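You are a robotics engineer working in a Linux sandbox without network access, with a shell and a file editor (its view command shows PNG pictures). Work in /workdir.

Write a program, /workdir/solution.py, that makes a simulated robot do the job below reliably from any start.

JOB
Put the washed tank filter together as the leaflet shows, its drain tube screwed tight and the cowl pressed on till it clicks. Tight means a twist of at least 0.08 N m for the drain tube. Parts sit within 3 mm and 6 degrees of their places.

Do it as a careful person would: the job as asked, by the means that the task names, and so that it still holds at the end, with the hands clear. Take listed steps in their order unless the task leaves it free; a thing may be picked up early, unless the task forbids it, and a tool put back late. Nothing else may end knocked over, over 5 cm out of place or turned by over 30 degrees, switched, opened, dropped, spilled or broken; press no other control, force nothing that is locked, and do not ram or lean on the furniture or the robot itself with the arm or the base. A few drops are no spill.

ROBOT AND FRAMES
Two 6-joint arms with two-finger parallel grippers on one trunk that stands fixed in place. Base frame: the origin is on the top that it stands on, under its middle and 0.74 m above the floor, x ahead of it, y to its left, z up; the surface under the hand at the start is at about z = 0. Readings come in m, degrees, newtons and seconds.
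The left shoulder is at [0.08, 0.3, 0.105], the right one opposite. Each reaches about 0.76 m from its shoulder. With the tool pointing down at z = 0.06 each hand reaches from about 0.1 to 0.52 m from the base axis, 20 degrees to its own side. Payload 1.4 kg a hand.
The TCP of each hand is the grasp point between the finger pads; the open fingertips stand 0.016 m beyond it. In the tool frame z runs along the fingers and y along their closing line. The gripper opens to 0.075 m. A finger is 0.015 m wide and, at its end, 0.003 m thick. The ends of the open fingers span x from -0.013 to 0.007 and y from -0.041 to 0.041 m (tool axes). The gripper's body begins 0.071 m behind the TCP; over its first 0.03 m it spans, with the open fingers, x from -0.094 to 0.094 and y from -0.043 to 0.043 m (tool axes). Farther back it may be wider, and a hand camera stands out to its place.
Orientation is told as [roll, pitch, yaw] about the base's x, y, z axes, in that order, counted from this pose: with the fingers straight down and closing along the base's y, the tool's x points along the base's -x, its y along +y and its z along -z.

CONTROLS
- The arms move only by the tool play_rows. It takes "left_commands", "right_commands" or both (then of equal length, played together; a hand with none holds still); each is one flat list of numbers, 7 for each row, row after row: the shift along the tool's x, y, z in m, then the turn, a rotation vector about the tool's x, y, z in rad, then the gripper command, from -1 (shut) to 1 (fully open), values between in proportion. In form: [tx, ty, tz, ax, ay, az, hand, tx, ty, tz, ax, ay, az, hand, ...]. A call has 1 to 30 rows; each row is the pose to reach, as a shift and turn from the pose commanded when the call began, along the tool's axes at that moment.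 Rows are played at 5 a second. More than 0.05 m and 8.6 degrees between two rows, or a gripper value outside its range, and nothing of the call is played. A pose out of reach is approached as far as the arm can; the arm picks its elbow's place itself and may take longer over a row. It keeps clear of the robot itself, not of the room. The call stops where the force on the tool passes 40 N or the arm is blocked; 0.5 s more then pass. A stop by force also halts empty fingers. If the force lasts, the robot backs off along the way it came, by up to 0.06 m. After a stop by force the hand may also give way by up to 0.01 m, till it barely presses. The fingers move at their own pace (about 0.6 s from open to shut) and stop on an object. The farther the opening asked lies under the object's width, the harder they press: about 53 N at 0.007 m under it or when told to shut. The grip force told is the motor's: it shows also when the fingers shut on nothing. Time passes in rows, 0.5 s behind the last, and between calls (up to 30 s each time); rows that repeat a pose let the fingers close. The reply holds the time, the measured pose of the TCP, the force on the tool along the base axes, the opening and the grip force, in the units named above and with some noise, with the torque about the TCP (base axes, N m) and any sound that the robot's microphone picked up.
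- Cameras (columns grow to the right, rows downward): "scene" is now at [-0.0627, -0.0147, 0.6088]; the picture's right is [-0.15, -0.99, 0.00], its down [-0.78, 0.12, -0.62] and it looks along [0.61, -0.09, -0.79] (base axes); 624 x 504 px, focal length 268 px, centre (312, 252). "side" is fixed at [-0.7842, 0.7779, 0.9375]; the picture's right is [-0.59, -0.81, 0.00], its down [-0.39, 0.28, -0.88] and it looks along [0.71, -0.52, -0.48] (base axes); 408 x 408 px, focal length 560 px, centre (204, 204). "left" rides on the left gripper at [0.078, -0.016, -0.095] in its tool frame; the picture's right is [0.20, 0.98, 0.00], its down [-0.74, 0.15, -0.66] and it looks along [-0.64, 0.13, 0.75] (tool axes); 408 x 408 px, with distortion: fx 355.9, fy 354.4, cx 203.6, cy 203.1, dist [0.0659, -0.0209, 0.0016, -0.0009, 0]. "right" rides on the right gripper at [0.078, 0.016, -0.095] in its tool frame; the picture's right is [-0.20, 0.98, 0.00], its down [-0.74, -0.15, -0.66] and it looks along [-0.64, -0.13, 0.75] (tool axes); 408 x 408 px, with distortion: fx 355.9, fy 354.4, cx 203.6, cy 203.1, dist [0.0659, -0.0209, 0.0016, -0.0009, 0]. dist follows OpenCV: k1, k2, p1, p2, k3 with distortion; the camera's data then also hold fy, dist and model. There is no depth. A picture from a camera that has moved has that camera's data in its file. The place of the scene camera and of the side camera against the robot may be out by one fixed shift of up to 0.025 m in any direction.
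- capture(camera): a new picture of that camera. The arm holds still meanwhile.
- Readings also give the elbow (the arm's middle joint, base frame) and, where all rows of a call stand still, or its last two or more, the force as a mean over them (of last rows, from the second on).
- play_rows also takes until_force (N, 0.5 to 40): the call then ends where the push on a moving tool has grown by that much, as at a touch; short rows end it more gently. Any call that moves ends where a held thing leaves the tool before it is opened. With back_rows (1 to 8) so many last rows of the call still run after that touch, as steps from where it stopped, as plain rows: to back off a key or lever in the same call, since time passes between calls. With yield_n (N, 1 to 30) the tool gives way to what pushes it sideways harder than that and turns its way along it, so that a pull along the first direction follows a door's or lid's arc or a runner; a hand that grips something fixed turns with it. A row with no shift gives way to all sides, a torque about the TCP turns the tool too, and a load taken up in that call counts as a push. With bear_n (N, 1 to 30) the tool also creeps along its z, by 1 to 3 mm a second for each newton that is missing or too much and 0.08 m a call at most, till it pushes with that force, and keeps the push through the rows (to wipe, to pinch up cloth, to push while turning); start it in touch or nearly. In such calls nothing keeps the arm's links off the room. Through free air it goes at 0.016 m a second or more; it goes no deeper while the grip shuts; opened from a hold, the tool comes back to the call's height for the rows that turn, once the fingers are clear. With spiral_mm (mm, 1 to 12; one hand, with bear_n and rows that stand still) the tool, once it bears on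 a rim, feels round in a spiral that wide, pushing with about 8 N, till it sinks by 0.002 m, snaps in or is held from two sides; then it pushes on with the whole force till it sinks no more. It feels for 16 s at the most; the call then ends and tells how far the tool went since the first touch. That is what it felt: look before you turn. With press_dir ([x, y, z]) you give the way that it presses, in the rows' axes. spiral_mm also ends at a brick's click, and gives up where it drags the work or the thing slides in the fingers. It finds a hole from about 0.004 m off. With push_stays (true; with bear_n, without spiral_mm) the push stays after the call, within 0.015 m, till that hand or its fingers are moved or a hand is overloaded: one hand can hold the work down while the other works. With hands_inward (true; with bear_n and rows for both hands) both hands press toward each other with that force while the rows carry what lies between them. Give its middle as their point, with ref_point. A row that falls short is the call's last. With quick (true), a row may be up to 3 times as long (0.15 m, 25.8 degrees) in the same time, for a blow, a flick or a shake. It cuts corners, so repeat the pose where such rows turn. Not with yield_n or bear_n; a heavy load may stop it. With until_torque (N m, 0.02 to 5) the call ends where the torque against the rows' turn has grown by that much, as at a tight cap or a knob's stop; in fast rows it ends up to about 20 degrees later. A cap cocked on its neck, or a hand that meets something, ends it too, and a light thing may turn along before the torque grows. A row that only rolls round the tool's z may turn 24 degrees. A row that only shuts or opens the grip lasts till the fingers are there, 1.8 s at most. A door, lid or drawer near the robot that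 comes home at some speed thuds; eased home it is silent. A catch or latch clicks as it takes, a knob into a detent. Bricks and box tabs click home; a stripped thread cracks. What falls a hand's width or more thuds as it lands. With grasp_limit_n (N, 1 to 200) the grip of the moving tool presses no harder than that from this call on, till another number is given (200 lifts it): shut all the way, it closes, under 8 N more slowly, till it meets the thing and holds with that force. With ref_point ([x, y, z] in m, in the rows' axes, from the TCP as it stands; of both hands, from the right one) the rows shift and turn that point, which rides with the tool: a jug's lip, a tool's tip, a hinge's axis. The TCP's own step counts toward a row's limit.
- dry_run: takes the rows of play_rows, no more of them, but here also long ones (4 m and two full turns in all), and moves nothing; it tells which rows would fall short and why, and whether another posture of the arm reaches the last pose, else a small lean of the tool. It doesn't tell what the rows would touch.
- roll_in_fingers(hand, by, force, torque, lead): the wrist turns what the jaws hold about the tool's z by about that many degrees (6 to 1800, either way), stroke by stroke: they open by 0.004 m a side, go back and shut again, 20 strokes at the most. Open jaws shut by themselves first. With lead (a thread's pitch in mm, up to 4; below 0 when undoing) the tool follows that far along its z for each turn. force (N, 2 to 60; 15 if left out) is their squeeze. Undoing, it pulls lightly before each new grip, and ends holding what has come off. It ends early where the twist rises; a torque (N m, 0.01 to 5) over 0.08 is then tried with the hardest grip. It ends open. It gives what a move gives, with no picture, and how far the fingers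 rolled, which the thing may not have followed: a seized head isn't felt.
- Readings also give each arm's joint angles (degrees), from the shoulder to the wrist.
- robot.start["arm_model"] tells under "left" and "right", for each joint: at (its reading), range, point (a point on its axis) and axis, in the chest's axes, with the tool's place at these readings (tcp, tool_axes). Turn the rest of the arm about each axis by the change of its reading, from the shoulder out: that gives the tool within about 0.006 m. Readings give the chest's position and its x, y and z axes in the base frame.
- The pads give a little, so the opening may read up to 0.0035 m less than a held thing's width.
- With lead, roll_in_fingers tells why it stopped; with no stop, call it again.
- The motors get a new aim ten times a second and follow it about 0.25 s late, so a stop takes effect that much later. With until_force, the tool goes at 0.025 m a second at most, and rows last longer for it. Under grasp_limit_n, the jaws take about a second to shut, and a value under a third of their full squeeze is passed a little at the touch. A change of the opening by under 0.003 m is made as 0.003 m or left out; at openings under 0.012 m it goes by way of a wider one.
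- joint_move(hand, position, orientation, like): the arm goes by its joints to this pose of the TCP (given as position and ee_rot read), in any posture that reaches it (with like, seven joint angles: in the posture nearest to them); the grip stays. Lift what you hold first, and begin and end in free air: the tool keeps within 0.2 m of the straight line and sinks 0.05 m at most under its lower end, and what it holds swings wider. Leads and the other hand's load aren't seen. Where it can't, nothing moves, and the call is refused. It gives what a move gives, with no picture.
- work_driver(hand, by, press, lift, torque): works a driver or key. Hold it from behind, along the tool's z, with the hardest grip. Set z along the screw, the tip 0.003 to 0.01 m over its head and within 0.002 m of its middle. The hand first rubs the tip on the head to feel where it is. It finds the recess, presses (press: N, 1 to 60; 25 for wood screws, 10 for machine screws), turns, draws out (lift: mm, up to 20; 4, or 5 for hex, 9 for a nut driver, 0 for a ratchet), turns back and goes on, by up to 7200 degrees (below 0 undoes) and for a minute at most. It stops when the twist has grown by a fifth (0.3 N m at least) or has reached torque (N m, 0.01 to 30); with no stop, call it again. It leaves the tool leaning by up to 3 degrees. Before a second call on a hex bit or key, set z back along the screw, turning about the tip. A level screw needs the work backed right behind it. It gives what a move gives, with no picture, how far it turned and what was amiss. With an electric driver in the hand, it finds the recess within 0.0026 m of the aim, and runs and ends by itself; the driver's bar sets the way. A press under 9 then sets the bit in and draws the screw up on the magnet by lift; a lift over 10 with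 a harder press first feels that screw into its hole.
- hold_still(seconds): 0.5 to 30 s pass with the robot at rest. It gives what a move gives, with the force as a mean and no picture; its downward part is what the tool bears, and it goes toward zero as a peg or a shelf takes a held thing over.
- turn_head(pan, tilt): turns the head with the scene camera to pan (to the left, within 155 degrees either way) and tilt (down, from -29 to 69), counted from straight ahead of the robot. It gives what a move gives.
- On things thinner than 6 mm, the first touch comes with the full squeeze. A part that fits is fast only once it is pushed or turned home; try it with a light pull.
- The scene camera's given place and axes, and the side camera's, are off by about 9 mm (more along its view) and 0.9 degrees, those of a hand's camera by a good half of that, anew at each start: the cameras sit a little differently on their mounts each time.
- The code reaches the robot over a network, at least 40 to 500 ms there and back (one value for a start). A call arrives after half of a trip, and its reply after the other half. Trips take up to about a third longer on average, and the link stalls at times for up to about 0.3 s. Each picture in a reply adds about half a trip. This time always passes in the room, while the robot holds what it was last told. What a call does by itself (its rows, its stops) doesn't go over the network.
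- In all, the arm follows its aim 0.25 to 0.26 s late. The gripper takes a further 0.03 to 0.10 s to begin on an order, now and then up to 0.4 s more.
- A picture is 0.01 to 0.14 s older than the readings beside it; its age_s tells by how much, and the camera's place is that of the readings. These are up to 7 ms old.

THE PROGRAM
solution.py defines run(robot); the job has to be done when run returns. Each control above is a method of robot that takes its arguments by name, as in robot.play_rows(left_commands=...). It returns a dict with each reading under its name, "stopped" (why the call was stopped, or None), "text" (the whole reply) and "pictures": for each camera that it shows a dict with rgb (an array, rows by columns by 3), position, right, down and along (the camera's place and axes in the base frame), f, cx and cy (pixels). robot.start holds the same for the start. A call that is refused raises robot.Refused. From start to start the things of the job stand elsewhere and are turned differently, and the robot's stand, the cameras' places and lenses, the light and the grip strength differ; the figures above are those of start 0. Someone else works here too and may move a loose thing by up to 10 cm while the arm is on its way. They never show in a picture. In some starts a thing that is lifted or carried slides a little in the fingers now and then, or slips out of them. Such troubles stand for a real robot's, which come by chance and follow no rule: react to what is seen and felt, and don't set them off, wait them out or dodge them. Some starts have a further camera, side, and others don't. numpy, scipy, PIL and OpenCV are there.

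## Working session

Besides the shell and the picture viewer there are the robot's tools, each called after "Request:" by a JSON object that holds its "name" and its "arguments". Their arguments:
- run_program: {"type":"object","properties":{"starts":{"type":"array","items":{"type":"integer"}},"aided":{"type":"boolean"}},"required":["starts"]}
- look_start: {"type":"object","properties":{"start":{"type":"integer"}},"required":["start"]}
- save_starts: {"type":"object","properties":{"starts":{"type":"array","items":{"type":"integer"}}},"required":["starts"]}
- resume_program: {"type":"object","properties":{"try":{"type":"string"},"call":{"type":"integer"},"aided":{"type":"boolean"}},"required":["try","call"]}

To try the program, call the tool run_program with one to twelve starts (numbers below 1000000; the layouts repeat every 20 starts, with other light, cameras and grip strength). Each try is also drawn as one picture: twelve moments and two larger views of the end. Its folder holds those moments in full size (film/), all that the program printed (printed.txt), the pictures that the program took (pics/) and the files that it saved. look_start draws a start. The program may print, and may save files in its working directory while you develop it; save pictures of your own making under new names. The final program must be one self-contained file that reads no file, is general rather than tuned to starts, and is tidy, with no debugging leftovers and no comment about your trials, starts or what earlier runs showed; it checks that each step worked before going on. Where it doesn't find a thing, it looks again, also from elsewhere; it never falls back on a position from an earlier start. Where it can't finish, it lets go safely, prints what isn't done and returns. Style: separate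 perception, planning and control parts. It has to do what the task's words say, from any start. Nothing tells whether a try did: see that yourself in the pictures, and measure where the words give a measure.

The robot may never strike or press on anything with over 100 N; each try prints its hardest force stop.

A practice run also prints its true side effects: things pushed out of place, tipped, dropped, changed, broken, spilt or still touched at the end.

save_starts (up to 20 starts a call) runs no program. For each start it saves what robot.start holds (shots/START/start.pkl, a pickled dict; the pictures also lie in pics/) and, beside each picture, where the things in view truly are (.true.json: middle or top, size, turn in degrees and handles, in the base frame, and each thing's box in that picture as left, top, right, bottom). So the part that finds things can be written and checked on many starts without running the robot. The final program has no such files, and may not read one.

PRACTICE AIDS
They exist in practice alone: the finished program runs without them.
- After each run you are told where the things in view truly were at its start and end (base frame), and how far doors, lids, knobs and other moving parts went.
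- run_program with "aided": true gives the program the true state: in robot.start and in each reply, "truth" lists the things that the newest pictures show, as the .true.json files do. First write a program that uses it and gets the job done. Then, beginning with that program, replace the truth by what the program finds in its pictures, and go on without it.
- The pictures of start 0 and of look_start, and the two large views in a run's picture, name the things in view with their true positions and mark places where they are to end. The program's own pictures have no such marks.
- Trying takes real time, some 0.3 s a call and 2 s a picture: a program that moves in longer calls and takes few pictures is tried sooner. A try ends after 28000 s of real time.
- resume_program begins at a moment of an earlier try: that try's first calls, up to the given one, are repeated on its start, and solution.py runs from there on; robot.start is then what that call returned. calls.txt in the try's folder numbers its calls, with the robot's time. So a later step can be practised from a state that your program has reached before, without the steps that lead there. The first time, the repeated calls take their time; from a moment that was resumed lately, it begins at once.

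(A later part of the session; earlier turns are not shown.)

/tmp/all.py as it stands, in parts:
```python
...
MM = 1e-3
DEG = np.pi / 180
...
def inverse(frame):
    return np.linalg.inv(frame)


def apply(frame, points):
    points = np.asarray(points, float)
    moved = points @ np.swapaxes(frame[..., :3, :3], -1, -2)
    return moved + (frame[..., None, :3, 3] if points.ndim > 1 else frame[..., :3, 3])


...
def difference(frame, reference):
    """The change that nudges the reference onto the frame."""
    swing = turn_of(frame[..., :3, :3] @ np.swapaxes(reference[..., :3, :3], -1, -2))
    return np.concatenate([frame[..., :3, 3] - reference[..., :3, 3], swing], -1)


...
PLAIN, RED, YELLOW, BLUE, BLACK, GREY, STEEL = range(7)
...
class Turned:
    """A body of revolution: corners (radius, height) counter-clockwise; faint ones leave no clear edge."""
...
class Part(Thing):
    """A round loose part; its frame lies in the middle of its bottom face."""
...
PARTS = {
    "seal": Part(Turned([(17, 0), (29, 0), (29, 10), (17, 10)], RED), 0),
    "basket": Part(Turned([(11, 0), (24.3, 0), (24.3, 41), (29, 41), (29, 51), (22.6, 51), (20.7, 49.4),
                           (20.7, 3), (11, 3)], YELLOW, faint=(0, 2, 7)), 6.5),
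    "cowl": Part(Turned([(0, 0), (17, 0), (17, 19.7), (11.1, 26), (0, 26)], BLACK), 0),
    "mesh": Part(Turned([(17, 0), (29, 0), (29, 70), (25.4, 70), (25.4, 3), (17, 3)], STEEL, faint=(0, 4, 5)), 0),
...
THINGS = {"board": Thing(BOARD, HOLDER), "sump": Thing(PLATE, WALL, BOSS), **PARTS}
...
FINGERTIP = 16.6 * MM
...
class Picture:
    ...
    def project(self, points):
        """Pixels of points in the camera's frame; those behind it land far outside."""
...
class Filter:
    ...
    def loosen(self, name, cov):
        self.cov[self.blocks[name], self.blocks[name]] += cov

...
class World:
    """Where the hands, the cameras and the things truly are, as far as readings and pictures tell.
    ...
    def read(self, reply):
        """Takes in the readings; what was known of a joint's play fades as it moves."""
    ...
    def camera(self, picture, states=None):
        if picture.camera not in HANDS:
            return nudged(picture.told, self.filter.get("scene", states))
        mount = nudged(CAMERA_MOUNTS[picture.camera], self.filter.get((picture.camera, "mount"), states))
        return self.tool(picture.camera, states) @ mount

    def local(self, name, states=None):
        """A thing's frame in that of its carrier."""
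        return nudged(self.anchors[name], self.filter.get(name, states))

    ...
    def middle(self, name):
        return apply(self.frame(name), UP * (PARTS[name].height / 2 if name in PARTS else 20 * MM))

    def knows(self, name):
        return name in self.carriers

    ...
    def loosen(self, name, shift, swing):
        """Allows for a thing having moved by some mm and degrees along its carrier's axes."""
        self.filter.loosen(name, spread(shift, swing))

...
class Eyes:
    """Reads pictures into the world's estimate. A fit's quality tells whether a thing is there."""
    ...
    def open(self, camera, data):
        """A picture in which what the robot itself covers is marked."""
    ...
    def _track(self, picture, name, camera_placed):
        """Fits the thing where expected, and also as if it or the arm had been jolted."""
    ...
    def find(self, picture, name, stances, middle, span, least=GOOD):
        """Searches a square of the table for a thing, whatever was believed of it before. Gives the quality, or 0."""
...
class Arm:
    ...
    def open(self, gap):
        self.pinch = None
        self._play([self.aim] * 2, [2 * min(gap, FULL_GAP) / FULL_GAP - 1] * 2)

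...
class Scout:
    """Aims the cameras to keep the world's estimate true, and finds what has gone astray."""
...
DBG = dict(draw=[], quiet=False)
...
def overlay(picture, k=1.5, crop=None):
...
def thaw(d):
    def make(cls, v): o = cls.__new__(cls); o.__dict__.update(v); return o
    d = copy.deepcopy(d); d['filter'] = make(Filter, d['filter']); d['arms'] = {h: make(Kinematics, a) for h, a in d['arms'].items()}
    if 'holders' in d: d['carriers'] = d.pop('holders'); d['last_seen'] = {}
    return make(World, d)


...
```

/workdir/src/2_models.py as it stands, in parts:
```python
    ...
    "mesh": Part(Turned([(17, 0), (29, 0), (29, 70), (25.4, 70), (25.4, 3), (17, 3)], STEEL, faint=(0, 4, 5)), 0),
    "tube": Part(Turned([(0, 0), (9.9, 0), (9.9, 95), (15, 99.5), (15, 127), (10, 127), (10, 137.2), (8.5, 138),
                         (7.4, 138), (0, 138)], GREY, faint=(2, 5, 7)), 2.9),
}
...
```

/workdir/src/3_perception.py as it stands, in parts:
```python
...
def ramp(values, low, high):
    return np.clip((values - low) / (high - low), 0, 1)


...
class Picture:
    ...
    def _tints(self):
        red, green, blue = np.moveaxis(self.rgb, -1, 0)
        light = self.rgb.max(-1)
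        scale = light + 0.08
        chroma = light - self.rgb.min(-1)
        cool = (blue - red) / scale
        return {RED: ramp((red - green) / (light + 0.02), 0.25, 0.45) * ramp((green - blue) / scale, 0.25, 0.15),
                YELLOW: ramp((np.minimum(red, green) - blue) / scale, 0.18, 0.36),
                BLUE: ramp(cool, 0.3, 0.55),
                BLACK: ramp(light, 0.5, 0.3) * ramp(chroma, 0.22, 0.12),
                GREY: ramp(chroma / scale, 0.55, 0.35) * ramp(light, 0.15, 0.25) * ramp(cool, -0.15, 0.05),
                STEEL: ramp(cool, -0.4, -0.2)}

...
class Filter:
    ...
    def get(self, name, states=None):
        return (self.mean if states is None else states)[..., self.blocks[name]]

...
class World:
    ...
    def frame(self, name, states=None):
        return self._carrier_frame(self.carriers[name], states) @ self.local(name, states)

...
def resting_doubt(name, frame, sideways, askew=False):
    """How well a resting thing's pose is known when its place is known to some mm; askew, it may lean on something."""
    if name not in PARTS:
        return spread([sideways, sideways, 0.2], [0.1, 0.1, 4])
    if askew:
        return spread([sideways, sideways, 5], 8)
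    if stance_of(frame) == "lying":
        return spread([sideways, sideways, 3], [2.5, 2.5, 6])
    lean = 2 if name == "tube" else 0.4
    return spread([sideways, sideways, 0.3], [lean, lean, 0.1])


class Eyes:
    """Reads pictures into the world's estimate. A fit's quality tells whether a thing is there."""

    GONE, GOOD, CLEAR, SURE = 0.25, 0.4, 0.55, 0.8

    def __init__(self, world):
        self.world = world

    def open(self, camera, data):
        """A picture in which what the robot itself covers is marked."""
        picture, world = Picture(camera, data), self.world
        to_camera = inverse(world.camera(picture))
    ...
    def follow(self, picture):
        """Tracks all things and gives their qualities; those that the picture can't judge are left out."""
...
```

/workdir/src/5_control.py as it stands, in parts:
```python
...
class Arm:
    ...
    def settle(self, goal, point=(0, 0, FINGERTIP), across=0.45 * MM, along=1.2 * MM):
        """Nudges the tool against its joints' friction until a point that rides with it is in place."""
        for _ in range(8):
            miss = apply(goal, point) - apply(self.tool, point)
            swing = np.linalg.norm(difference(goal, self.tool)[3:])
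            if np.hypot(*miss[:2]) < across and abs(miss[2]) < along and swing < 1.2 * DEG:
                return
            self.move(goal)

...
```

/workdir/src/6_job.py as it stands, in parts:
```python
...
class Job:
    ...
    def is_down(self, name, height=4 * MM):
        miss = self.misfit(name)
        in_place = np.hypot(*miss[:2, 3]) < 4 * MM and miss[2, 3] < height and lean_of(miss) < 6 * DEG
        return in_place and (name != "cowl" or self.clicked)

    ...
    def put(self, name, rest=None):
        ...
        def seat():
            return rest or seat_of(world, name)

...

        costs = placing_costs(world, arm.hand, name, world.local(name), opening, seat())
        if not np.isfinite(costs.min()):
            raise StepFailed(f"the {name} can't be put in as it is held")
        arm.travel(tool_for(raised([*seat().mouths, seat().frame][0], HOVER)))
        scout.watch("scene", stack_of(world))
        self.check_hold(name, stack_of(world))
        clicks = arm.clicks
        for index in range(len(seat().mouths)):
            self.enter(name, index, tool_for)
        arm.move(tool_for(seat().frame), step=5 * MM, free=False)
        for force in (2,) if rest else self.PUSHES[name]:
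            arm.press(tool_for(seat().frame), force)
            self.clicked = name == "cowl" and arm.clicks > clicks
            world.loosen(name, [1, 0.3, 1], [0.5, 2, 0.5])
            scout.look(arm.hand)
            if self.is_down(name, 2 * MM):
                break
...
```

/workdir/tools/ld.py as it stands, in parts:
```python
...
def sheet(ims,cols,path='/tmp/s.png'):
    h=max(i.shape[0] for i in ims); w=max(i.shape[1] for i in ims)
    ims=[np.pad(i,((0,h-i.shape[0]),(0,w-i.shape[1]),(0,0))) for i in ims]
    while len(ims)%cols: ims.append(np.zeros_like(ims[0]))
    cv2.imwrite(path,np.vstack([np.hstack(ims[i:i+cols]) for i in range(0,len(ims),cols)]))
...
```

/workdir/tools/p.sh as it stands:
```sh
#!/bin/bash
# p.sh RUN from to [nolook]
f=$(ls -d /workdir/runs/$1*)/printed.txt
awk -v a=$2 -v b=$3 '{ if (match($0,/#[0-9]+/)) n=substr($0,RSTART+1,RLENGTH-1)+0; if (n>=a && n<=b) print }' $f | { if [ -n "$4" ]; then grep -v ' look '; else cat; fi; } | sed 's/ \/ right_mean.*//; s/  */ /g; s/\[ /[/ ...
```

```bash
cd /workdir && cat > tools/t_inhand.py <<'E'
exec(open('/workdir/tools/ld.py').read())
import sys,glob
DBG['quiet']=True
def load(spec):
    run,n=spec.split(':'); d,cam,pic=pickle.load(open(glob.glob(f'/workdir/runs/{run}*/w{int(n):03d}.pkl')[0],'rb')); return thaw(d),cam,pic
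def ax(w):
    f=w.local('tube'); s=(FINGERTIP-f[2,3])/f[2,2]; return 'cross %s h %.1f pitch %.2f'%((f[:2,3]+s*f[:2,2])*1e3, s*1e3, np.arctan2(-f[0,2],-f[2,2])/DEG)
profs={'old':[(0, 0), (9.9, 0), (9.9, 95), (15, 99.5), (15, 127), (10, 127), (10, 137.2), (8.5, 138),(7.4, 138), (0, 138)],
'new':[(0,0),(10,0),(10,95),(15,99.2),(15,127),(9.85,127),(9.85,137.7),(8.5,138.4),(7.6,138.4),(0,138.4)],
'new2':[(0,0),(10,0),(10,95),(15,99.0),(15,127),(9.7,127),(9.7,137.7),(8.5,138.5),(7.6,138.5),(0,138.5)]}
for k,c in profs.items():
    PARTS['tube']=THINGS['tube']=Part(Turned(c,GREY,faint=(2,5,7)),2.9)
    for spec in sys.argv[1:]:
        w,cam,pic=load(spec); e=Eyes(w); print(k,spec,ax(w),end=' => ')
        for i in range(5):
            w.loosen('tube',[1,.3,1],[.5,2,.5]); p=e.open(cam,pic); q=e._track(p,'tube',True)
        print(ax(w),'q %.2f'%q)
E
python3 tools/t_inhand.py 022:160 022:162 022:166 022:175 022:216 015:143 015:145
```

```text
old 022:160 cross [ 0.64 -1.21] h 102.0 pitch 32.16 => cross [-3.48  0.03] h 103.4 pitch 34.78 q 0.68
old 022:162 cross [ 0.46 -0.38] h 102.3 pitch 32.54 => cross [ 2.58 -0.36] h 100.1 pitch 30.92 q 0.67
old 022:166 cross [ 2.7  -0.37] h 100.1 pitch 31.14 => cross [ 2.62 -0.43] h 100.1 pitch 30.89 q 0.66
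old 022:175 cross [ 2.65 -0.33] h 100.1 pitch 31.04 => cross [ 2.63 -0.43] h 100.1 pitch 30.87 q 0.49
old 022:216 cross [0.59 0.27] h 101.3 pitch 31.98 => cross [ 2.3  -0.11] h 99.4 pitch 28.45 q 0.62
old 015:143 cross [-0.34  0.06] h 102.8 pitch 22.49 => cross [ 2.5  -0.22] h 100.0 pitch 21.83 q 0.75
old 015:145 cross [-0.25  0.06] h 102.7 pitch 22.39 => cross [ 2.54 -0.24] h 100.2 pitch 22.33 q 0.73
new 022:160 cross [ 0.64 -1.21] h 102.0 pitch 32.16 => cross [ 0.46 -0.28] h 101.8 pitch 31.37 q 0.72
new 022:162 cross [ 0.46 -0.38] h 102.3 pitch 32.54 => cross [ 0.52 -0.23] h 101.8 pitch 31.42 q 0.73
new 022:166 cross [ 2.7  -0.37] h 100.1 pitch 31.14 => cross [ 0.4  -0.22] h 101.9 pitch 31.38 q 0.72
new 022:175 cross [ 2.65 -0.33] h 100.1 pitch 31.04 => cross [ 0.5  -0.23] h 101.8 pitch 31.41 q 0.51
new 022:216 cross [0.59 0.27] h 101.3 pitch 31.98 => cross [ 0.17 -0.09] h 101.2 pitch 29.24 q 0.66
new 015:143 cross [-0.34  0.06] h 102.8 pitch 22.49 => cross [ 1.01 -0.13] h 101.5 pitch 22.14 q 0.78
new 015:145 cross [-0.25  0.06] h 102.7 pitch 22.39 => cross [ 1.07 -0.15] h 101.4 pitch 22.22 q 0.77
new2 022:160 cross [ 0.64 -1.21] h 102.0 pitch 32.16 => cross [-0.54 -0.2 ] h 102.5 pitch 31.17 q 0.75
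new2 022:162 cross [ 0.46 -0.38] h 102.3 pitch 32.54 => cross [-0.54 -0.16] h 102.5 pitch 31.26 q 0.79
new2 022:166 cross [ 2.7  -0.37] h 100.1 pitch 31.14 => cross [-0.51 -0.14] h 102.5 pitch 31.11 q 0.76
new2 022:175 cross [ 2.65 -0.33] h 100.1 pitch 31.04 => cross [-0.46 -0.17] h 102.5 pitch 31.23 q 0.54
new2 022:216 cross [0.59 0.27] h 101.3 pitch 31.98 => cross [-0.65 -0.02] h 101.9 pitch 29.56 q 0.69
new2 015:143 cross [-0.34  0.06] h 102.8 pitch 22.49 => cross [ 0.48 -0.09] h 101.9 pitch 21.97 q 0.78
new2 015:145 cross [-0.25  0.06] h 102.7 pitch 22.39 => cross [ 0.52 -0.13] h 101.9 pitch 22.17 q 0.76
```

```bash
cd /workdir && cat > tools/times.py <<'E'
import pickle,sys,glob,re,collections
run=glob.glob(f'/workdir/runs/{sys.argv[1]}*')[0]
L=pickle.load(open(run+'/log.pkl','rb'))['calls']
clock={};t=0
for i,c in enumerate(L):
    if c and 'clock' in c[2]: t=c[2]['clock']
    clock[i+1]=t
clock[0]=0
tot=collections.defaultdict(lambda:[0,0,0])
for l in open(run+'/printed.txt'):
    m=re.match(r'\s+#(\d+) (left|right) (\w+)\((\d+)\)',l)
    if m:
        n,k=int(m[1]),int(m[4]); a=tot[m[3]]; a[0]+=1; a[1]+=k; a[2]+=clock[n]-clock[n-k]
for k,v in tot.items(): print(k,v[0],'calls',v[1],'%.0f s'%v[2])
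print(t)
E
python3 tools/times.py 022; W=170 tools/p.sh 022 0 150 x | grep -v " on sump" | head -130
```

```text
travel 26 calls 36 113 s
open 26 calls 26 53 s
move 71 calls 71 183 s
settle 49 calls 138 191 s
grasp 17 calls 17 50 s
press 11 calls 22 49 s
swing 24 calls 24 117 s
756.3
 #1 left travel(1) at [255.85 342.22 190.2] miss [0.22 0.43 0.2 0.18 0.04 -0.02] F [2.0, 0.8, 2.0] Tz 0.03 gap 74.9 0.1
 #2 right travel(1) at [255.45 -343.22 191.8] miss [-0.18 -1.84 1.8 -0.09 0.02 -0.24] F [-1.2, 1.8, -3.4] Tz -0.07 gap 74.9 0.1
 #4 find board up in scene span 0.40 -> q0.74 [344.66 -77.3 -0.] axis [-0. -0.] (1.9s)
 #4 find sump up in scene span 0.40 -> q0.65 [339.93 147.35 -0.] axis [-0. -0.] (1.9s)
 #4 find seal up in scene span 0.13 -> q0.95 [294.04 -25.24 8.] axis [-0.04 0.02] (0.1s)
 #4 find basket up in scene span 0.13 -> q0.85 [290.64 -127.13 8.] axis [-0.01 0.08] (0.1s)
 #4 find cowl up in scene span 0.13 -> q0.86 [344.52 -71.61 8.] axis [0. -0.] (0.1s)
 #4 find mesh up in scene span 0.13 -> q0.60 [391.39 -130.29 7.99] axis [-0.01 0.13] (0.1s)
 #4 find tube up,ly in scene span 0.13 -> q0.66 [403.31 -15.04 8.] axis [0.21 -0.28] (1.9s)
== #4 fit seal (12s)
GRASP seal upright left cost 3.7 tilt 5 h 5 q [-52. 36. 78. 61. 1. 13.] home 0.9s
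 #6 left travel(1) at [271.84 175.54 151.7] miss [0.85 0.62 -0.19 0. 0. 0.24] F [-0.6, 2.1, -1.5] Tz 0.0 gap 74.9 0.0
 #8 left travel(1) at [274.53 -15.76 138.86] miss [-0.36 -1.29 1.65 -0.14 -0.26 -0.04] F [-0.8, 2.6, -1.9] Tz -0.03 gap 74.9 0.1
 #10 left open(1) at [272.14 -18.94 134.47] F [-0.3, 0.7, -0.5] Tz 0.0 gap 29.6 0.1
 #11 left travel(1) at [305.02 -22.42 84.71] miss [-1.56 -1.03 0.77 -0.47 0.13 0.1] F [-0.6, -0.1, 0.2] Tz 0.05 gap 29.6 0.0
 #13 left move(1) at [308.86 -24.19 41.03] miss [0.58 0.11 -2.12 0.49 0.09 -0.32] F [1.9, -0.6, 0.0] Tz 0.04 gap 29.6 0.0
 #15 left move(1) at [309.27 -24.15 29.5] miss [0.47 1.3 0.32 0.11 0.04 0.08] F [-0.4, 0.3, -2.8] Tz 0.01 gap 29.6 0.0
 #18 left settle(3) at [308.26 -25.26 28.82] miss [-0.54 0.2 -0.36 0.07 0.13 -0.02] F [0.8, -1.4, 0.2] Tz 0.01 gap 29.6 0.0
 #20 left grasp(1) at [308.28 -25.27 29.72] F [-1.7, 2.4, -0.7] Tz -0.01 gap 12.5 13.9
 #22 left move(1) at [308.67 -26.69 63.31] miss [0.22 -1.33 -1.59 0.03 -0.1 -0.09] F [3.4, -4.4, 1.8] Tz 0.0 gap 12.5 14.1
== #23 put seal (43s)
 #25 left travel(2) at [341.94 157.91 71.11] miss [-0.92 -0.4 -0.98 -0.09 -0.2 -0.19] F [-0.7, 0.3, -0.7] Tz 0.04 gap 12.5 13.8
== #27 enter seal (53s)
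 #28 left move(1) at [341.82 159.85 55.19] miss [-1.52 1.14 -0.13 -0.05 0.24 0.15] F [-5.9, 2.6, -2.2] Tz 0.05 gap 12.5 13.9
 #34 left settle(5) at [340.35 158.38 52.56] miss [0.18 -0.25 -0.23 -0.05 0.01 -0.24] F [1.2, -0.3, -0.5] Tz -0.01 gap 12.5 14.0
 #37 left settle(2) at [341.35 160.48 53.55] miss [-0.23 -0.13 0.79 0.01 0.01 0.05] F [-2.6, 1.5, -1.1] Tz 0.0 gap 12.5 13.7
 #38 left move(1) at [339.96 160.66 50.03] miss [-1.62 0.05 1.27 -0.01 0.21 0.05] F [-0.7, 1.0, -2.0] Tz -0.04 gap 12.5 13.7
 #40 left move(1) at [339.71 158.83 48.86] miss [-0.9 -0.28 0.13 0.08 0.11 0.02] F [-0.3, -0.7, -1.2] Tz 0.02 gap 12.5 13.7
 pressed: tip [7.25 20.81 30.83] F [-2.34, 1.52, 0.16] [-1.3, 1.3, -0.5] T [-0.01, -0.05, 0.03] lag [0.11 0.62 0.19 0.02 0.07 0.12]
 pressed: tip [7.73 21.22 30.85] F None [-6.7, 2.3, -2.4] T [0.0, -0.06, 0.03] lag [-0.1 -0.14 0.17 -0.13 -0.01 -0.1]
 #42 left press(2) at [340.15 159.3 47.41] miss [-0.46 0.19 -1.32 0.11 0.18 0.02] F [-6.7, 2.3, -2.4] Tz 0.03 gap 12.5 13.7
 #44 left open(1) at [339.76 157.88 47.59] F [1.2, -0.9, 0.4] Tz -0.02 gap 29.3 0.1
 #45 left move(1) at [335.81 159.98 103.43] miss [0.5 0.1 1.06 -0.32 -0.44 0.09] F [-2.1, 1.0, -2.1] Tz -0.02 gap 29.3 0.0
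== #46 tamp_seal (81s)
TAMP left tilt 0 q [-31. 22. 98. 60. -0. 1.]
 #47 left open(1) at [335.63 160.13 103.21] F [-0.4, 0.8, -0.8] Tz -0.02 gap 40.2 0.0
 #48 left travel(1) at [334.05 137.52 78.96] miss [0.24 -0.08 2.34 -0.09 -0.16 0.04] F [4.6, -2.8, 0.6] Tz 0.02 gap 40.2 0.1
 #50 left move(1) at [333.96 137.06 57.85] miss [-0.38 -0.69 1.19 0. -0.07 -0.21] F [-1.3, -0.3, -0.7] Tz -0.02 gap 40.2 0.1
 #55 left settle(4) at [333.95 137.56 55.2] miss [-0.31 0.23 -0.46 0.04 0.09 0.05] F [0.7, -0.7, -0.3] Tz -0.01 gap 40.2 0.0
 #56 left move(1) at [334.89 136.06 49.25] miss [0.62 -1.26 8.59 -0.31 -0.65 -0.15] F [-1.8, 2.0, 2.6] Tz -0.01 gap 40.2 0.0
 pressed: tip [-3.18 0.85 16.65] F [1.55, -0.64, 30.84] [1.8, -1.0, 30.4] T [-0.16, -0.05, -0.02] lag [-0.05 6.81 5.15 -5.06 0.27 -0.35]
 pressed: tip [0.14 0.15 22.71] F None [-3.1, 1.9, 2.3] T [0.11, 0.01, -0.01] lag [-0.15 0.8 0.51 -0.2 0.06 -0.06]
 #58 left press(2) at [334.5 137.54 39.37] miss [0.23 0.22 2.71 -0.23 0.32 -0.06] F [-3.1, 1.9, 2.3] Tz -0.01 gap 40.2 0.0
 #59 left move(1) at [333.99 137.94 77.12] miss [-0.25 0.6 0.46 -0.1 -0.26 -0.06] F [-0.6, 0.9, 0.4] Tz -0.01 gap 40.2 0.1
TAMP left tilt 0 q [-23. 16. 107. 57. -0. -71.]
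 #60 left open(1) at [334. 137.96 77.11] F [-1.6, 1.1, -0.9] Tz 0.01 gap 40.2 0.1
 #61 left travel(1) at [333.47 136.39 76.89] miss [-0.77 -0.95 0.23 -0.22 0.08 -0.06] F [-5.7, 2.9, -4.0] Tz 0.05 gap 40.2 0.0
 #63 left move(1) at [335.7 138.04 57.39] miss [1.56 0.77 0.73 0.23 -0.01 0.11] F [3.5, -2.2, 0.1] Tz 0.05 gap 40.2 0.0
 #68 left settle(4) at [334.31 137.67 55.65] miss [-0.06 0.22 -0.02 -0.06 0.04 -0.1] F [0.1, -0.7, 0.3] Tz 0.0 gap 40.2 0.0
 #69 left move(1) at [333.68 136.11 40.01] miss [-0.7 -1.34 -0.66 0.09 0.05 0.01] F [1.6, 1.4, -2.2] Tz -0.01 gap 40.2 0.0
 pressed: tip [-4.03 1.52 16.31] F [3.41, -1.08, 32.35] [3.5, -0.3, 32.5] T [0.36, 0.29, -0.03] lag [-0.11 6.69 5.72 -2.42 -3.88 0.04]
 pressed: tip [-0.68 -0.45 22.85] F None [5.3, -1.4, 3.1] T [-0.03, 0.04, -0.05] lag [-0.27 0.85 0.44 -0.03 -0.65 -0.1]
 #71 left press(2) at [333.89 137.2 39.52] miss [-0.5 -0.25 2.85 -0.7 0.62 0.4] F [5.3, -1.4, 3.1] Tz -0.05 gap 40.2 0.0
 #72 left move(1) at [333.34 137.16 75.76] miss [-1.01 -0.29 -0.91 -0.08 -0.22 0.01] F [0.2, 0.9, 0.2] Tz -0.01 gap 40.2 0.1
== #72 fit mesh (124s)
GRASP mesh upright left cost 2.4 tilt 32 h 32 q [-52. 44. 62. 43. 9. 14.] home 0.6s
 #74 left open(1) at [333.85 136.88 75.91] F [-0.3, 0.6, -0.7] Tz 0.0 gap 74.9 0.2
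 #76 left travel(2) at [374.53 -106.84 103.72] miss [0.67 1.04 3.3 -0.04 -0.36 -0.19] F [6.7, -7.1, 3.2] Tz -0.01 gap 74.9 0.2
 #78 left move(1) at [380.6 -129.47 66.24] miss [-1.23 -1.42 0.57 -0.15 -0.11 0.05] F [-2.6, 1.8, -0.7] Tz 0.02 gap 74.9 0.1
 #80 left move(1) at [383.75 -134.75 53.26] miss [-0.87 -0.01 -0.5 -0.18 0.23 -0.12] F [1.2, -2.9, 1.6] Tz 0.02 gap 74.9 0.1
 #84 left settle(4) at [385.25 -134.57 53.98] miss [0.63 0.16 0.22 0.01 0.05 0.04] F [3.5, -4.1, 1.0] Tz -0.03 gap 74.9 0.1
 #86 left grasp(1) at [386.36 -133.86 52.99] F [-1.1, -0.1, 1.1] Tz 0.06 gap 58.1 16.0
 #88 left move(1) at [384.1 -131.99 82.55] miss [-1.53 2.7 -5.67 0.89 0.92 0.18] F [5.0, -8.4, 1.4] Tz 0.03 gap 58.1 15.7
== #89 put mesh (149s)
 #91 left travel(2) at [324.47 140.66 95.95] miss [-2.05 -1.5 0.09 -0.24 -0.22 0.17] F [-0.6, 0.2, -1.6] Tz 0.01 gap 58.1 15.6
== #93 enter mesh (160s)
 #94 left move(1) at [328.99 144.07 78.43] miss [1.17 2.01 0.12 -0.13 0.14 0.02] F [-1.7, 0.7, -1.7] Tz 0.0 gap 58.1 15.6
 #98 left settle(3) at [327.85 142.01 76.14] miss [-0.02 -0.16 0.4 -0.17 0.16 -0.05] F [-2.7, 1.9, -2.9] Tz 0.0 gap 58.1 15.3
 #99 left settle(0) at [327.65 142.31 75.89] miss [-0.17 0.07 0.16 -0.19 0.18 -0.05] F [-2.7, 1.9, -2.9] Tz 0.0 gap 58.1 15.3
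 #100 left move(1) at [328.36 142.45 67.] miss [0.53 0.21 1.27 -0.18 -0.11 0.06] F [-2.2, 0.9, -0.9] Tz 0.08 gap 58.1 16.4
 #102 left move(1) at [327.73 143.11 67.95] miss [1.19 0.08 3.19 -0.15 -0.16 0.26] F [-1.0, 0.1, 2.4] Tz 0.0 gap 58.1 16.7
 pressed: tip [0.17 0.35 51.48] F [-1.03, 0.0, 12.44] [-2.4, 0.5, 11.4] T [0.03, -0.01, 0.0] lag [-0.16 2.63 3.03 4.15 -0.13 -0.22]
 pressed: tip [1.28 -0.45 53.14] F None [2.8, -2.0, 1.9] T [0.05, 0.1, -0.01] lag [-0.08 0.04 0.22 0.03 -0.16 -0.05]
 #104 left press(2) at [328.74 141.95 66.79] miss [2.2 -1.07 2.03 -0.44 -0.47 -0.21] F [2.8, -2.0, 1.9] Tz -0.01 gap 58.1 15.5
 #106 left open(1) at [328.82 142.34 66.66] F [0.0, 0.6, 0.5] Tz -0.01 gap 74.9 0.1
 #107 left move(1) at [304.54 160.02 113.] miss [2.59 0.45 1.55 -0.39 -0.61 0.01] F [0.7, -2.7, 0.8] Tz 0.03 gap 74.9 0.1
== #108 fit basket (194s)
GRASP basket upright left cost 2.0 tilt 22 h 44 q [-63. 38. 67. 52. 1. 1.] home 0.3s
 #110 left open(1) at [303.85 159.07 112.48] F [1.2, -1.8, 1.1] Tz 0.04 gap 74.9 0.0
 #112 left travel(2) at [273.14 -115.44 120.58] miss [-0.37 -1.44 2.95 -0.21 -0.02 -0.23] F [4.6, -8.7, 3.4] Tz -0.04 gap 74.9 0.1
 #114 left move(1) at [281.08 -127.11 78.83] miss [0.92 1.04 -0.93 0.32 0.18 0.33] F [-4.7, 6.7, -1.7] Tz 0.06 gap 74.9 0.0
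 #116 left move(1) at [282.01 -132.41 66.97] miss [-0.58 0.63 0.15 0.04 0.15 -0.19] F [2.1, -4.9, 2.4] Tz 0.0 gap 74.9 0.1
 #118 left settle(2) at [282.2 -132.47 67.11] miss [-0.38 0.56 0.29 0.13 -0.01 0.01] F [-2.3, 5.1, -1.5] Tz 0.02 gap 74.9 0.1
 #120 left grasp(1) at [282.64 -132.07 67.2] F [-2.3, 3.7, 0.1] Tz -0.05 gap 57.3 15.3
 #122 left move(1) at [283.85 -132.14 102.24] miss [1.18 -0.17 0.16 0.02 0.11 0.08] F [-3.8, 7.7, -3.8] Tz 0.05 gap 57.3 15.8
== #123 put basket (216s)
 #125 left travel(2) at [330.7 141.22 170.73] miss [0.19 1.23 -1.31 0.06 0.06 -0.03] F [-3.5, 1.1, -3.6] Tz 0.04 gap 56.9 16.2
== #127 enter basket (225s)
 #128 left move(1) at [330.26 137.87 156.76] miss [0.12 -2.03 1.01 -0.15 0.01 -0.09] F [-3.7, 3.6, -3.7] Tz -0.03 gap 56.9 15.8
 #132 left settle(3) at [330.22 139.53 153.02] miss [0.17 -0.44 -0.37 0.06 0.16 -0.13] F [5.2, -3.3, 3.6] Tz -0.06 gap 56.9 16.1
 #141 left settle(8) at [329.47 140.79 152.55] miss [-0.5 0.74 -0.89 0.02 0.02 -0.2] F [-4.5, 1.5, -3.9] Tz 0.09 gap 56.9 15.7
 #142 left move(1) at [330.26 139.95 142.34] miss [0.29 -0.1 0.39 -0.08 0.04 -0.14] F [-2.9, -0.1, -1.2] Tz 0.04 gap 56.9 15.5
 #144 left move(1) at [330.23 140.17 110.85] miss [0.48 -0.06 0.98 0.1 -0.37 0.06] F [-1.1, -0.5, -0.4] Tz 0.01 gap 56.9 16.0
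 pressed: tip [-0.33 0.63 94.13] F [-1.15, 0.94, 7.01] [3.7, -0.6, 10.4] T [-0.07, 0.08, -0.06] lag [0.42 1.79 1.78 1.19 0.49 0.11]
 pressed: tip [0.23 0.17 94.86] F None [-1.1, 0.4, -0.8] T [0.0, -0.01, -0.01] lag [-0.07 0.04 0.09 0.07 -0.1 0.03]
 #146 left press(2) at [330.14 139.41 110.85] miss [0.39 -0.82 0.98 0.02 -0.32 0.06] F [-1.1, 0.4, -0.8] Tz -0.01 gap 56.9 16.2
 #148 left open(1) at [330.6 140.34 111.05] F [-0.9, 1.0, -1.9] Tz -0.02 gap 74.1 0.1
 #149 left move(1) at [313.74 150.39 161.79] miss [0.65 -0.27 -0.36 -0.19 -0.29 -0.01] F [-0.5, 0.1, -0.9] Tz -0.04 gap 74.1 0.1
== #150 fit tube (274s)
```

```bash
cd /workdir && python3 - <<'E'
import re
def sub(path, old, new):
    s=open(path).read(); assert s.count(old)==1,(path,old,s.count(old)); open(path,'w').write(s.replace(old,new))
sub('src/2_models.py','''    "tube": Part(Turned([(0, 0), (9.9, 0), (9.9, 95), (15, 99.5), (15, 127), (10, 127), (10, 137.2), (8.5, 138),
                         (7.4, 138), (0, 138)], GREY, faint=(2, 5, 7)), 2.9),''','''    "tube": Part(Turned([(0, 0), (10, 0), (10, 95), (15, 99.1), (15, 127), (9.8, 127), (9.8, 137.7), (8.5, 138.45),
                         (7.6, 138.45), (0, 138.45)], GREY, faint=(2, 5, 7)), 2.9),''')
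sub('src/3_perception.py','''GREY: ramp(chroma / scale, 0.55, 0.35) * ramp(light, 0.15, 0.25) * ramp(cool, -0.15, 0.05),''','''GREY: ramp(chroma / scale, 0.55, 0.35) * ramp(cool, -0.3, -0.1) * ramp(light, 0.95, 0.8),''')
sub('src/3_perception.py','''    lean = 2 if name == "tube" else 0.4''','''    lean = 1.5 if name == "tube" and frame[2, 3] > 12 * MM else 0.4''')
sub('src/3_perception.py','''    GONE, GOOD, CLEAR, SURE = 0.25, 0.4, 0.55, 0.8''','''    GONE, GOOD, SURE = 0.25, 0.4, 0.8''')
sub('src/6_job.py','''        in_place = np.hypot(*miss[:2, 3]) < 4 * MM and''','''        in_place = np.hypot(*miss[:2, 3]) < (4 if name == "seal" else 7) * MM and''')
sub('src/6_job.py','''        for index in range(len(seat().mouths)):
            self.enter''','''        for index in range(len(seat().mouths))[-2:]:
            self.enter''')
sub('src/5_control.py','''        for _ in range(8):
            miss = apply(goal, point) - apply(self.tool, point)
            swing = np.linalg.norm(difference(goal, self.tool)[3:])
            if np.hypot(*miss[:2]) < across and abs(miss[2]) < along and swing < 1.2 * DEG:''','''        for leeway in np.linspace(1, 2, 8):
            miss = (apply(goal, point) - apply(self.tool, point)) / leeway
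            swing = np.linalg.norm(difference(goal, self.tool)[3:])
            if np.hypot(*miss[:2]) < across and abs(miss[2]) < along and swing < 1.2 * DEG:''')
E
grep -n CLEAR src/*.py; ./build.sh; cat tools/t_scene.py; cat > tools/t_q.py <<'E'
# t_q.py thing run:n...  quality with the present code
exec(open('/workdir/tools/ld.py').read())
import sys,glob
DBG['quiet']=True
name=sys.argv[1]
for spec in sys.argv[2:]:
    run,n=spec.split(':'); d,cam,pic=pickle.load(open(glob.glob(f'/workdir/runs/{run}*/w{int(n):03d}.pkl')[0],'rb'))
    w=thaw(d); e=Eyes(w); p=e.open(cam,pic); q=e.follow(p); print(spec,cam,'%.2f'%q.get(name,-1),end=' | ')
E
python3 tools/t_q.py tube 022:{151,154,156,158,160,162,175,186,188,191,193,203,204,212,214,353,355,363,399,414,434,450} 016:176 016:190 017:245 017:267
```

```text
src/4_planning.py:27:    TRAVEL_CLEARANCE = 20 * MM
src/4_planning.py:93:        for wanted in (self.TRAVEL_CLEARANCE, self.TRAVEL_CLEARANCE / 2):
exec(open('/workdir/tools/ld.py').read())
import sys
ims=[]; DBG['quiet']=True
for s in range(int(sys.argv[1]),int(sys.argv[2])):
    st=pickle.load(open(f'/workdir/shots/{s}/start.pkl','rb')); w=World(st); e=Eyes(w); t=time.time()
    for h in HANDS: e.calibrate(h,st['pictures'][h])
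    DBG['draw']=[]
    p=e.open('scene',st['pictures']['scene'])
    for n in THINGS:
        sq=(w.middle('board'),Scout.NEARBY) if n in PARTS and w.knows('board') else (Scout.TABLE_MIDDLE,Scout.TABLE_SPAN)
        e.find(p,n,('upright','lying') if n=='tube' else ('upright',),*sq)
    if s<20: pickle.dump(freeze(w),open(f'/workdir/dev/world{s}.pkl','wb'))
    c=p.project(apply(inverse(w.camera(p)),w.frame('board')[:3,3]+[0.02,.08,0])) if w.knows('board') else np.array([300,250])
    im,tx=overlay(p,1.8,(c[0]-105,c[1]-70,c[0]+105,c[1]+90)); ims.append(im); print(s,re.sub(r'\* | s0| n\d+','',tx),stance_of(w.frame('tube')) if w.knows('tube') else None,'%.1fs'%(time.time()-t),flush=True)
sheet(ims,5)
022:151 scene 0.64 | 022:154 left 0.74 | 022:156 left 0.70 | 022:158 left 0.67 | 022:160 left 0.71 | 022:162 left 0.72 | 022:175 left 0.68 | 022:186 left 0.67 | 022:188 left 0.65 | 022:191 left 0.65 | 022:193 left 0.61 | 022:203 left 0.69 | 022:204 scene 0.50 | 022:212 left 0.63 | 022:214 left 0.63 | 022:353 left 0.65 | 022:355 left 0.76 | 022:363 left 0.66 | 022:399 left 0.68 | 022:414 left 0.70 | 022:434 scene 0.61 | 022:450 left 0.67 | 016:176 left 0.73 | 016:190 left 0.75 | 017:245 left 0.73 | 017:267 left 0.74 | 
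```

```bash
cd /workdir && python3 tools/t_scene.py 0 20 > /tmp/a.txt & cd /workdir && python3 tools/t_scene.py 20 40 > /tmp/b.txt; wait; cat /tmp/a.txt /tmp/b.txt
```

```text
0 boardq0.76 | sumpq0.62 | sealq0.95 | basketq0.84 | cowlq0.88 | meshq0.60 | tubeq0.60 upright 6.1s
1 boardq0.79 | sumpq0.64 | sealq0.96 | basketq0.82 | cowlq0.81 | meshq0.57 | tubeq0.73 lying 5.4s
2 boardq0.75 | sumpq0.68 | sealq0.96 | basketq0.85 | cowlq0.89 | meshq0.56 | tubeq0.66 upright 5.8s
3 boardq0.73 | sumpq0.59 | sealq0.94 | basketq0.78 | cowlq0.85 | meshq0.45 | tubeq0.50 upright 5.8s
4 boardq0.75 | sumpq0.61 | sealq0.92 | basketq0.81 | cowlq0.84 | meshq0.48 | tubeq0.53 upright 5.7s
5 boardq0.74 | sumpq0.63 | sealq0.94 | basketq0.84 | cowlq0.87 | meshq0.48 | tubeq0.62 upright 5.9s
6 boardq0.74 | sumpq0.66 | sealq0.92 | basketq0.85 | cowlq0.87 | meshq0.50 | tubeq0.60 upright 5.8s
7 boardq0.79 | sumpq0.64 | sealq0.94 | basketq0.83 | cowlq0.85 | meshq0.53 | tubeq0.71 lying 5.9s
8 boardq0.72 | sumpq0.60 | sealq0.91 | basketq0.82 | cowlq0.80 | meshq0.48 | tubeq0.54 upright 5.7s
9 boardq0.76 | sumpq0.63 | sealq0.93 | basketq0.85 | cowlq0.82 | meshq0.61 | tubeq0.53 upright 5.6s
10 boardq0.67 | sumpq0.65 | sealq0.95 | basketq0.82 | cowlq0.87 | meshq0.54 | tubeq0.59 upright 6.3s
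11 boardq0.75 | sumpq0.63 | sealq0.94 | basketq0.83 | cowlq0.86 | meshq0.47 | tubeq0.55 upright 6.2s
12 boardq0.75 | sumpq0.68 | sealq0.92 | basketq0.82 | cowlq0.78 | meshq0.45 | tubeq0.68 lying 6.3s
13 boardq0.75 | sumpq0.62 | sealq0.90 | basketq0.83 | cowlq0.86 | meshq0.52 | tubeq0.73 lying 6.2s
14 boardq0.73 | sumpq0.66 | sealq0.95 | basketq0.86 | cowlq0.87 | meshq0.55 | tubeq0.69 upright 6.2s
15 boardq0.71 | sumpq0.71 | sealq0.95 | basketq0.85 | cowlq0.89 | meshq0.61 | tubeq0.64 upright 6.4s
16 boardq0.77 | sumpq0.59 | sealq0.89 | basketq0.85 | cowlq0.72 | meshq0.42 | tubeq0.56 lying 6.6s
17 boardq0.76 | sumpq0.64 | sealq0.95 | basketq0.84 | cowlq0.86 | meshq0.54 | tubeq0.41 lying 6.7s
18 boardq0.79 | sumpq0.72 | sealq0.96 | basketq0.87 | cowlq0.86 | meshq0.60 | tubeq0.73 lying 6.9s
19 boardq0.78 | sumpq0.69 | sealq0.94 | basketq0.83 | cowlq0.70 | meshq0.48 | tubeq0.66 lying 6.9s
20 boardq0.76 | sumpq0.64 | sealq0.92 | basketq0.85 | cowlq0.84 | meshq0.56 | tubeq0.61 upright 6.0s
21 boardq0.79 | sumpq0.64 | sealq0.92 | basketq0.82 | cowlq0.75 | meshq0.56 | tubeq0.72 lying 6.1s
22 boardq0.76 | sumpq0.64 | sealq0.94 | basketq0.82 | cowlq0.85 | meshq0.48 | tubeq0.63 upright 6.1s
23 boardq0.77 | sumpq0.66 | sealq0.95 | basketq0.88 | cowlq0.85 | meshq0.54 | tubeq0.54 upright 6.0s
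24 boardq0.74 | sumpq0.59 | sealq0.91 | basketq0.82 | cowlq0.84 | meshq0.46 | tubeq0.45 upright 5.6s
25 boardq0.73 | sumpq0.68 | sealq0.91 | basketq0.82 | cowlq0.87 | meshq0.55 | tubeq0.67 upright 5.9s
26 boardq0.75 | sumpq0.68 | sealq0.96 | basketq0.86 | cowlq0.87 | meshq0.59 | tubeq0.64 upright 5.7s
27 boardq0.76 | sumpq0.62 | sealq0.93 | basketq0.86 | cowlq0.85 | meshq0.49 | tubeq0.67 lying 6.2s
28 boardq0.74 | sumpq0.64 | sealq0.93 | basketq0.87 | cowlq0.83 | meshq0.58 None 5.8s
29 boardq0.76 | sumpq0.69 | sealq0.95 | basketq0.85 | cowlq0.84 | meshq0.53 | tubeq0.60 upright 6.0s
30 boardq0.68 | sumpq0.65 | sealq0.89 | basketq0.76 | cowlq0.86 | meshq0.52 | tubeq0.59 upright 6.0s
31 boardq0.73 | sumpq0.61 | sealq0.88 | basketq0.80 | cowlq0.85 | meshq0.45 | tubeq0.55 upright 6.3s
32 boardq0.70 | sumpq0.65 | sealq0.92 | basketq0.85 | cowlq0.74 | meshq0.50 | tubeq0.62 lying 6.1s
33 boardq0.80 | sumpq0.66 | sealq0.92 | basketq0.88 | cowlq0.85 | meshq0.51 | tubeq0.70 lying 6.3s
34 boardq0.69 | sumpq0.61 | sealq0.96 | basketq0.85 | cowlq0.86 | meshq0.53 | tubeq0.65 upright 6.2s
35 boardq0.67 | sumpq0.63 | sealq0.95 | basketq0.84 | cowlq0.87 | meshq0.59 | tubeq0.62 upright 6.1s
36 boardq0.82 | sumpq0.69 | sealq0.95 | basketq0.86 | cowlq0.76 | meshq0.57 | tubeq0.64 lying 6.8s
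37 boardq0.76 | sumpq0.71 | sealq0.96 | basketq0.87 | cowlq0.87 | meshq0.59 | tubeq0.68 upright 7.0s
38 boardq0.76 | sumpq0.64 | sealq0.93 | basketq0.87 | cowlq0.86 | meshq0.55 | tubeq0.71 lying 6.7s
39 boardq0.78 | sumpq0.62 | sealq0.93 | basketq0.81 | cowlq0.74 | meshq0.47 | tubeq0.70 lying 7.0s
```

```bash
cd /workdir && cat > /tmp/t.py <<'E'
exec(open('/workdir/tools/ld.py').read())
ims=[]; DBG['quiet']=True
for s in (17,28,24,3):
    st=pickle.load(open(f'/workdir/shots/{s}/start.pkl','rb')); w=World(st); e=Eyes(w)
    DBG['draw']=[]
    p=e.open('scene',st['pictures']['scene'])
    for n in THINGS:
        sq=(w.middle('board'),Scout.NEARBY) if n in PARTS and w.knows('board') else (Scout.TABLE_MIDDLE,Scout.TABLE_SPAN)
        e.find(p,n,('upright','lying') if n=='tube' else ('upright',),*sq,least=.2 if n=='tube' else .4)
    c=p.project(apply(inverse(w.camera(p)),w.frame('board')[:3,3]+[0.02,.02,.03]))
    DBG['draw']=[d for d in DBG['draw'] if d[0]=='tube']
    im,tx=overlay(p,5,(c[0]-75,c[1]-65,c[0]+75,c[1]+55)); ims.append(im)
sheet(ims,2)
E
python3 /tmp/t.py
```

```text
(no output)
```

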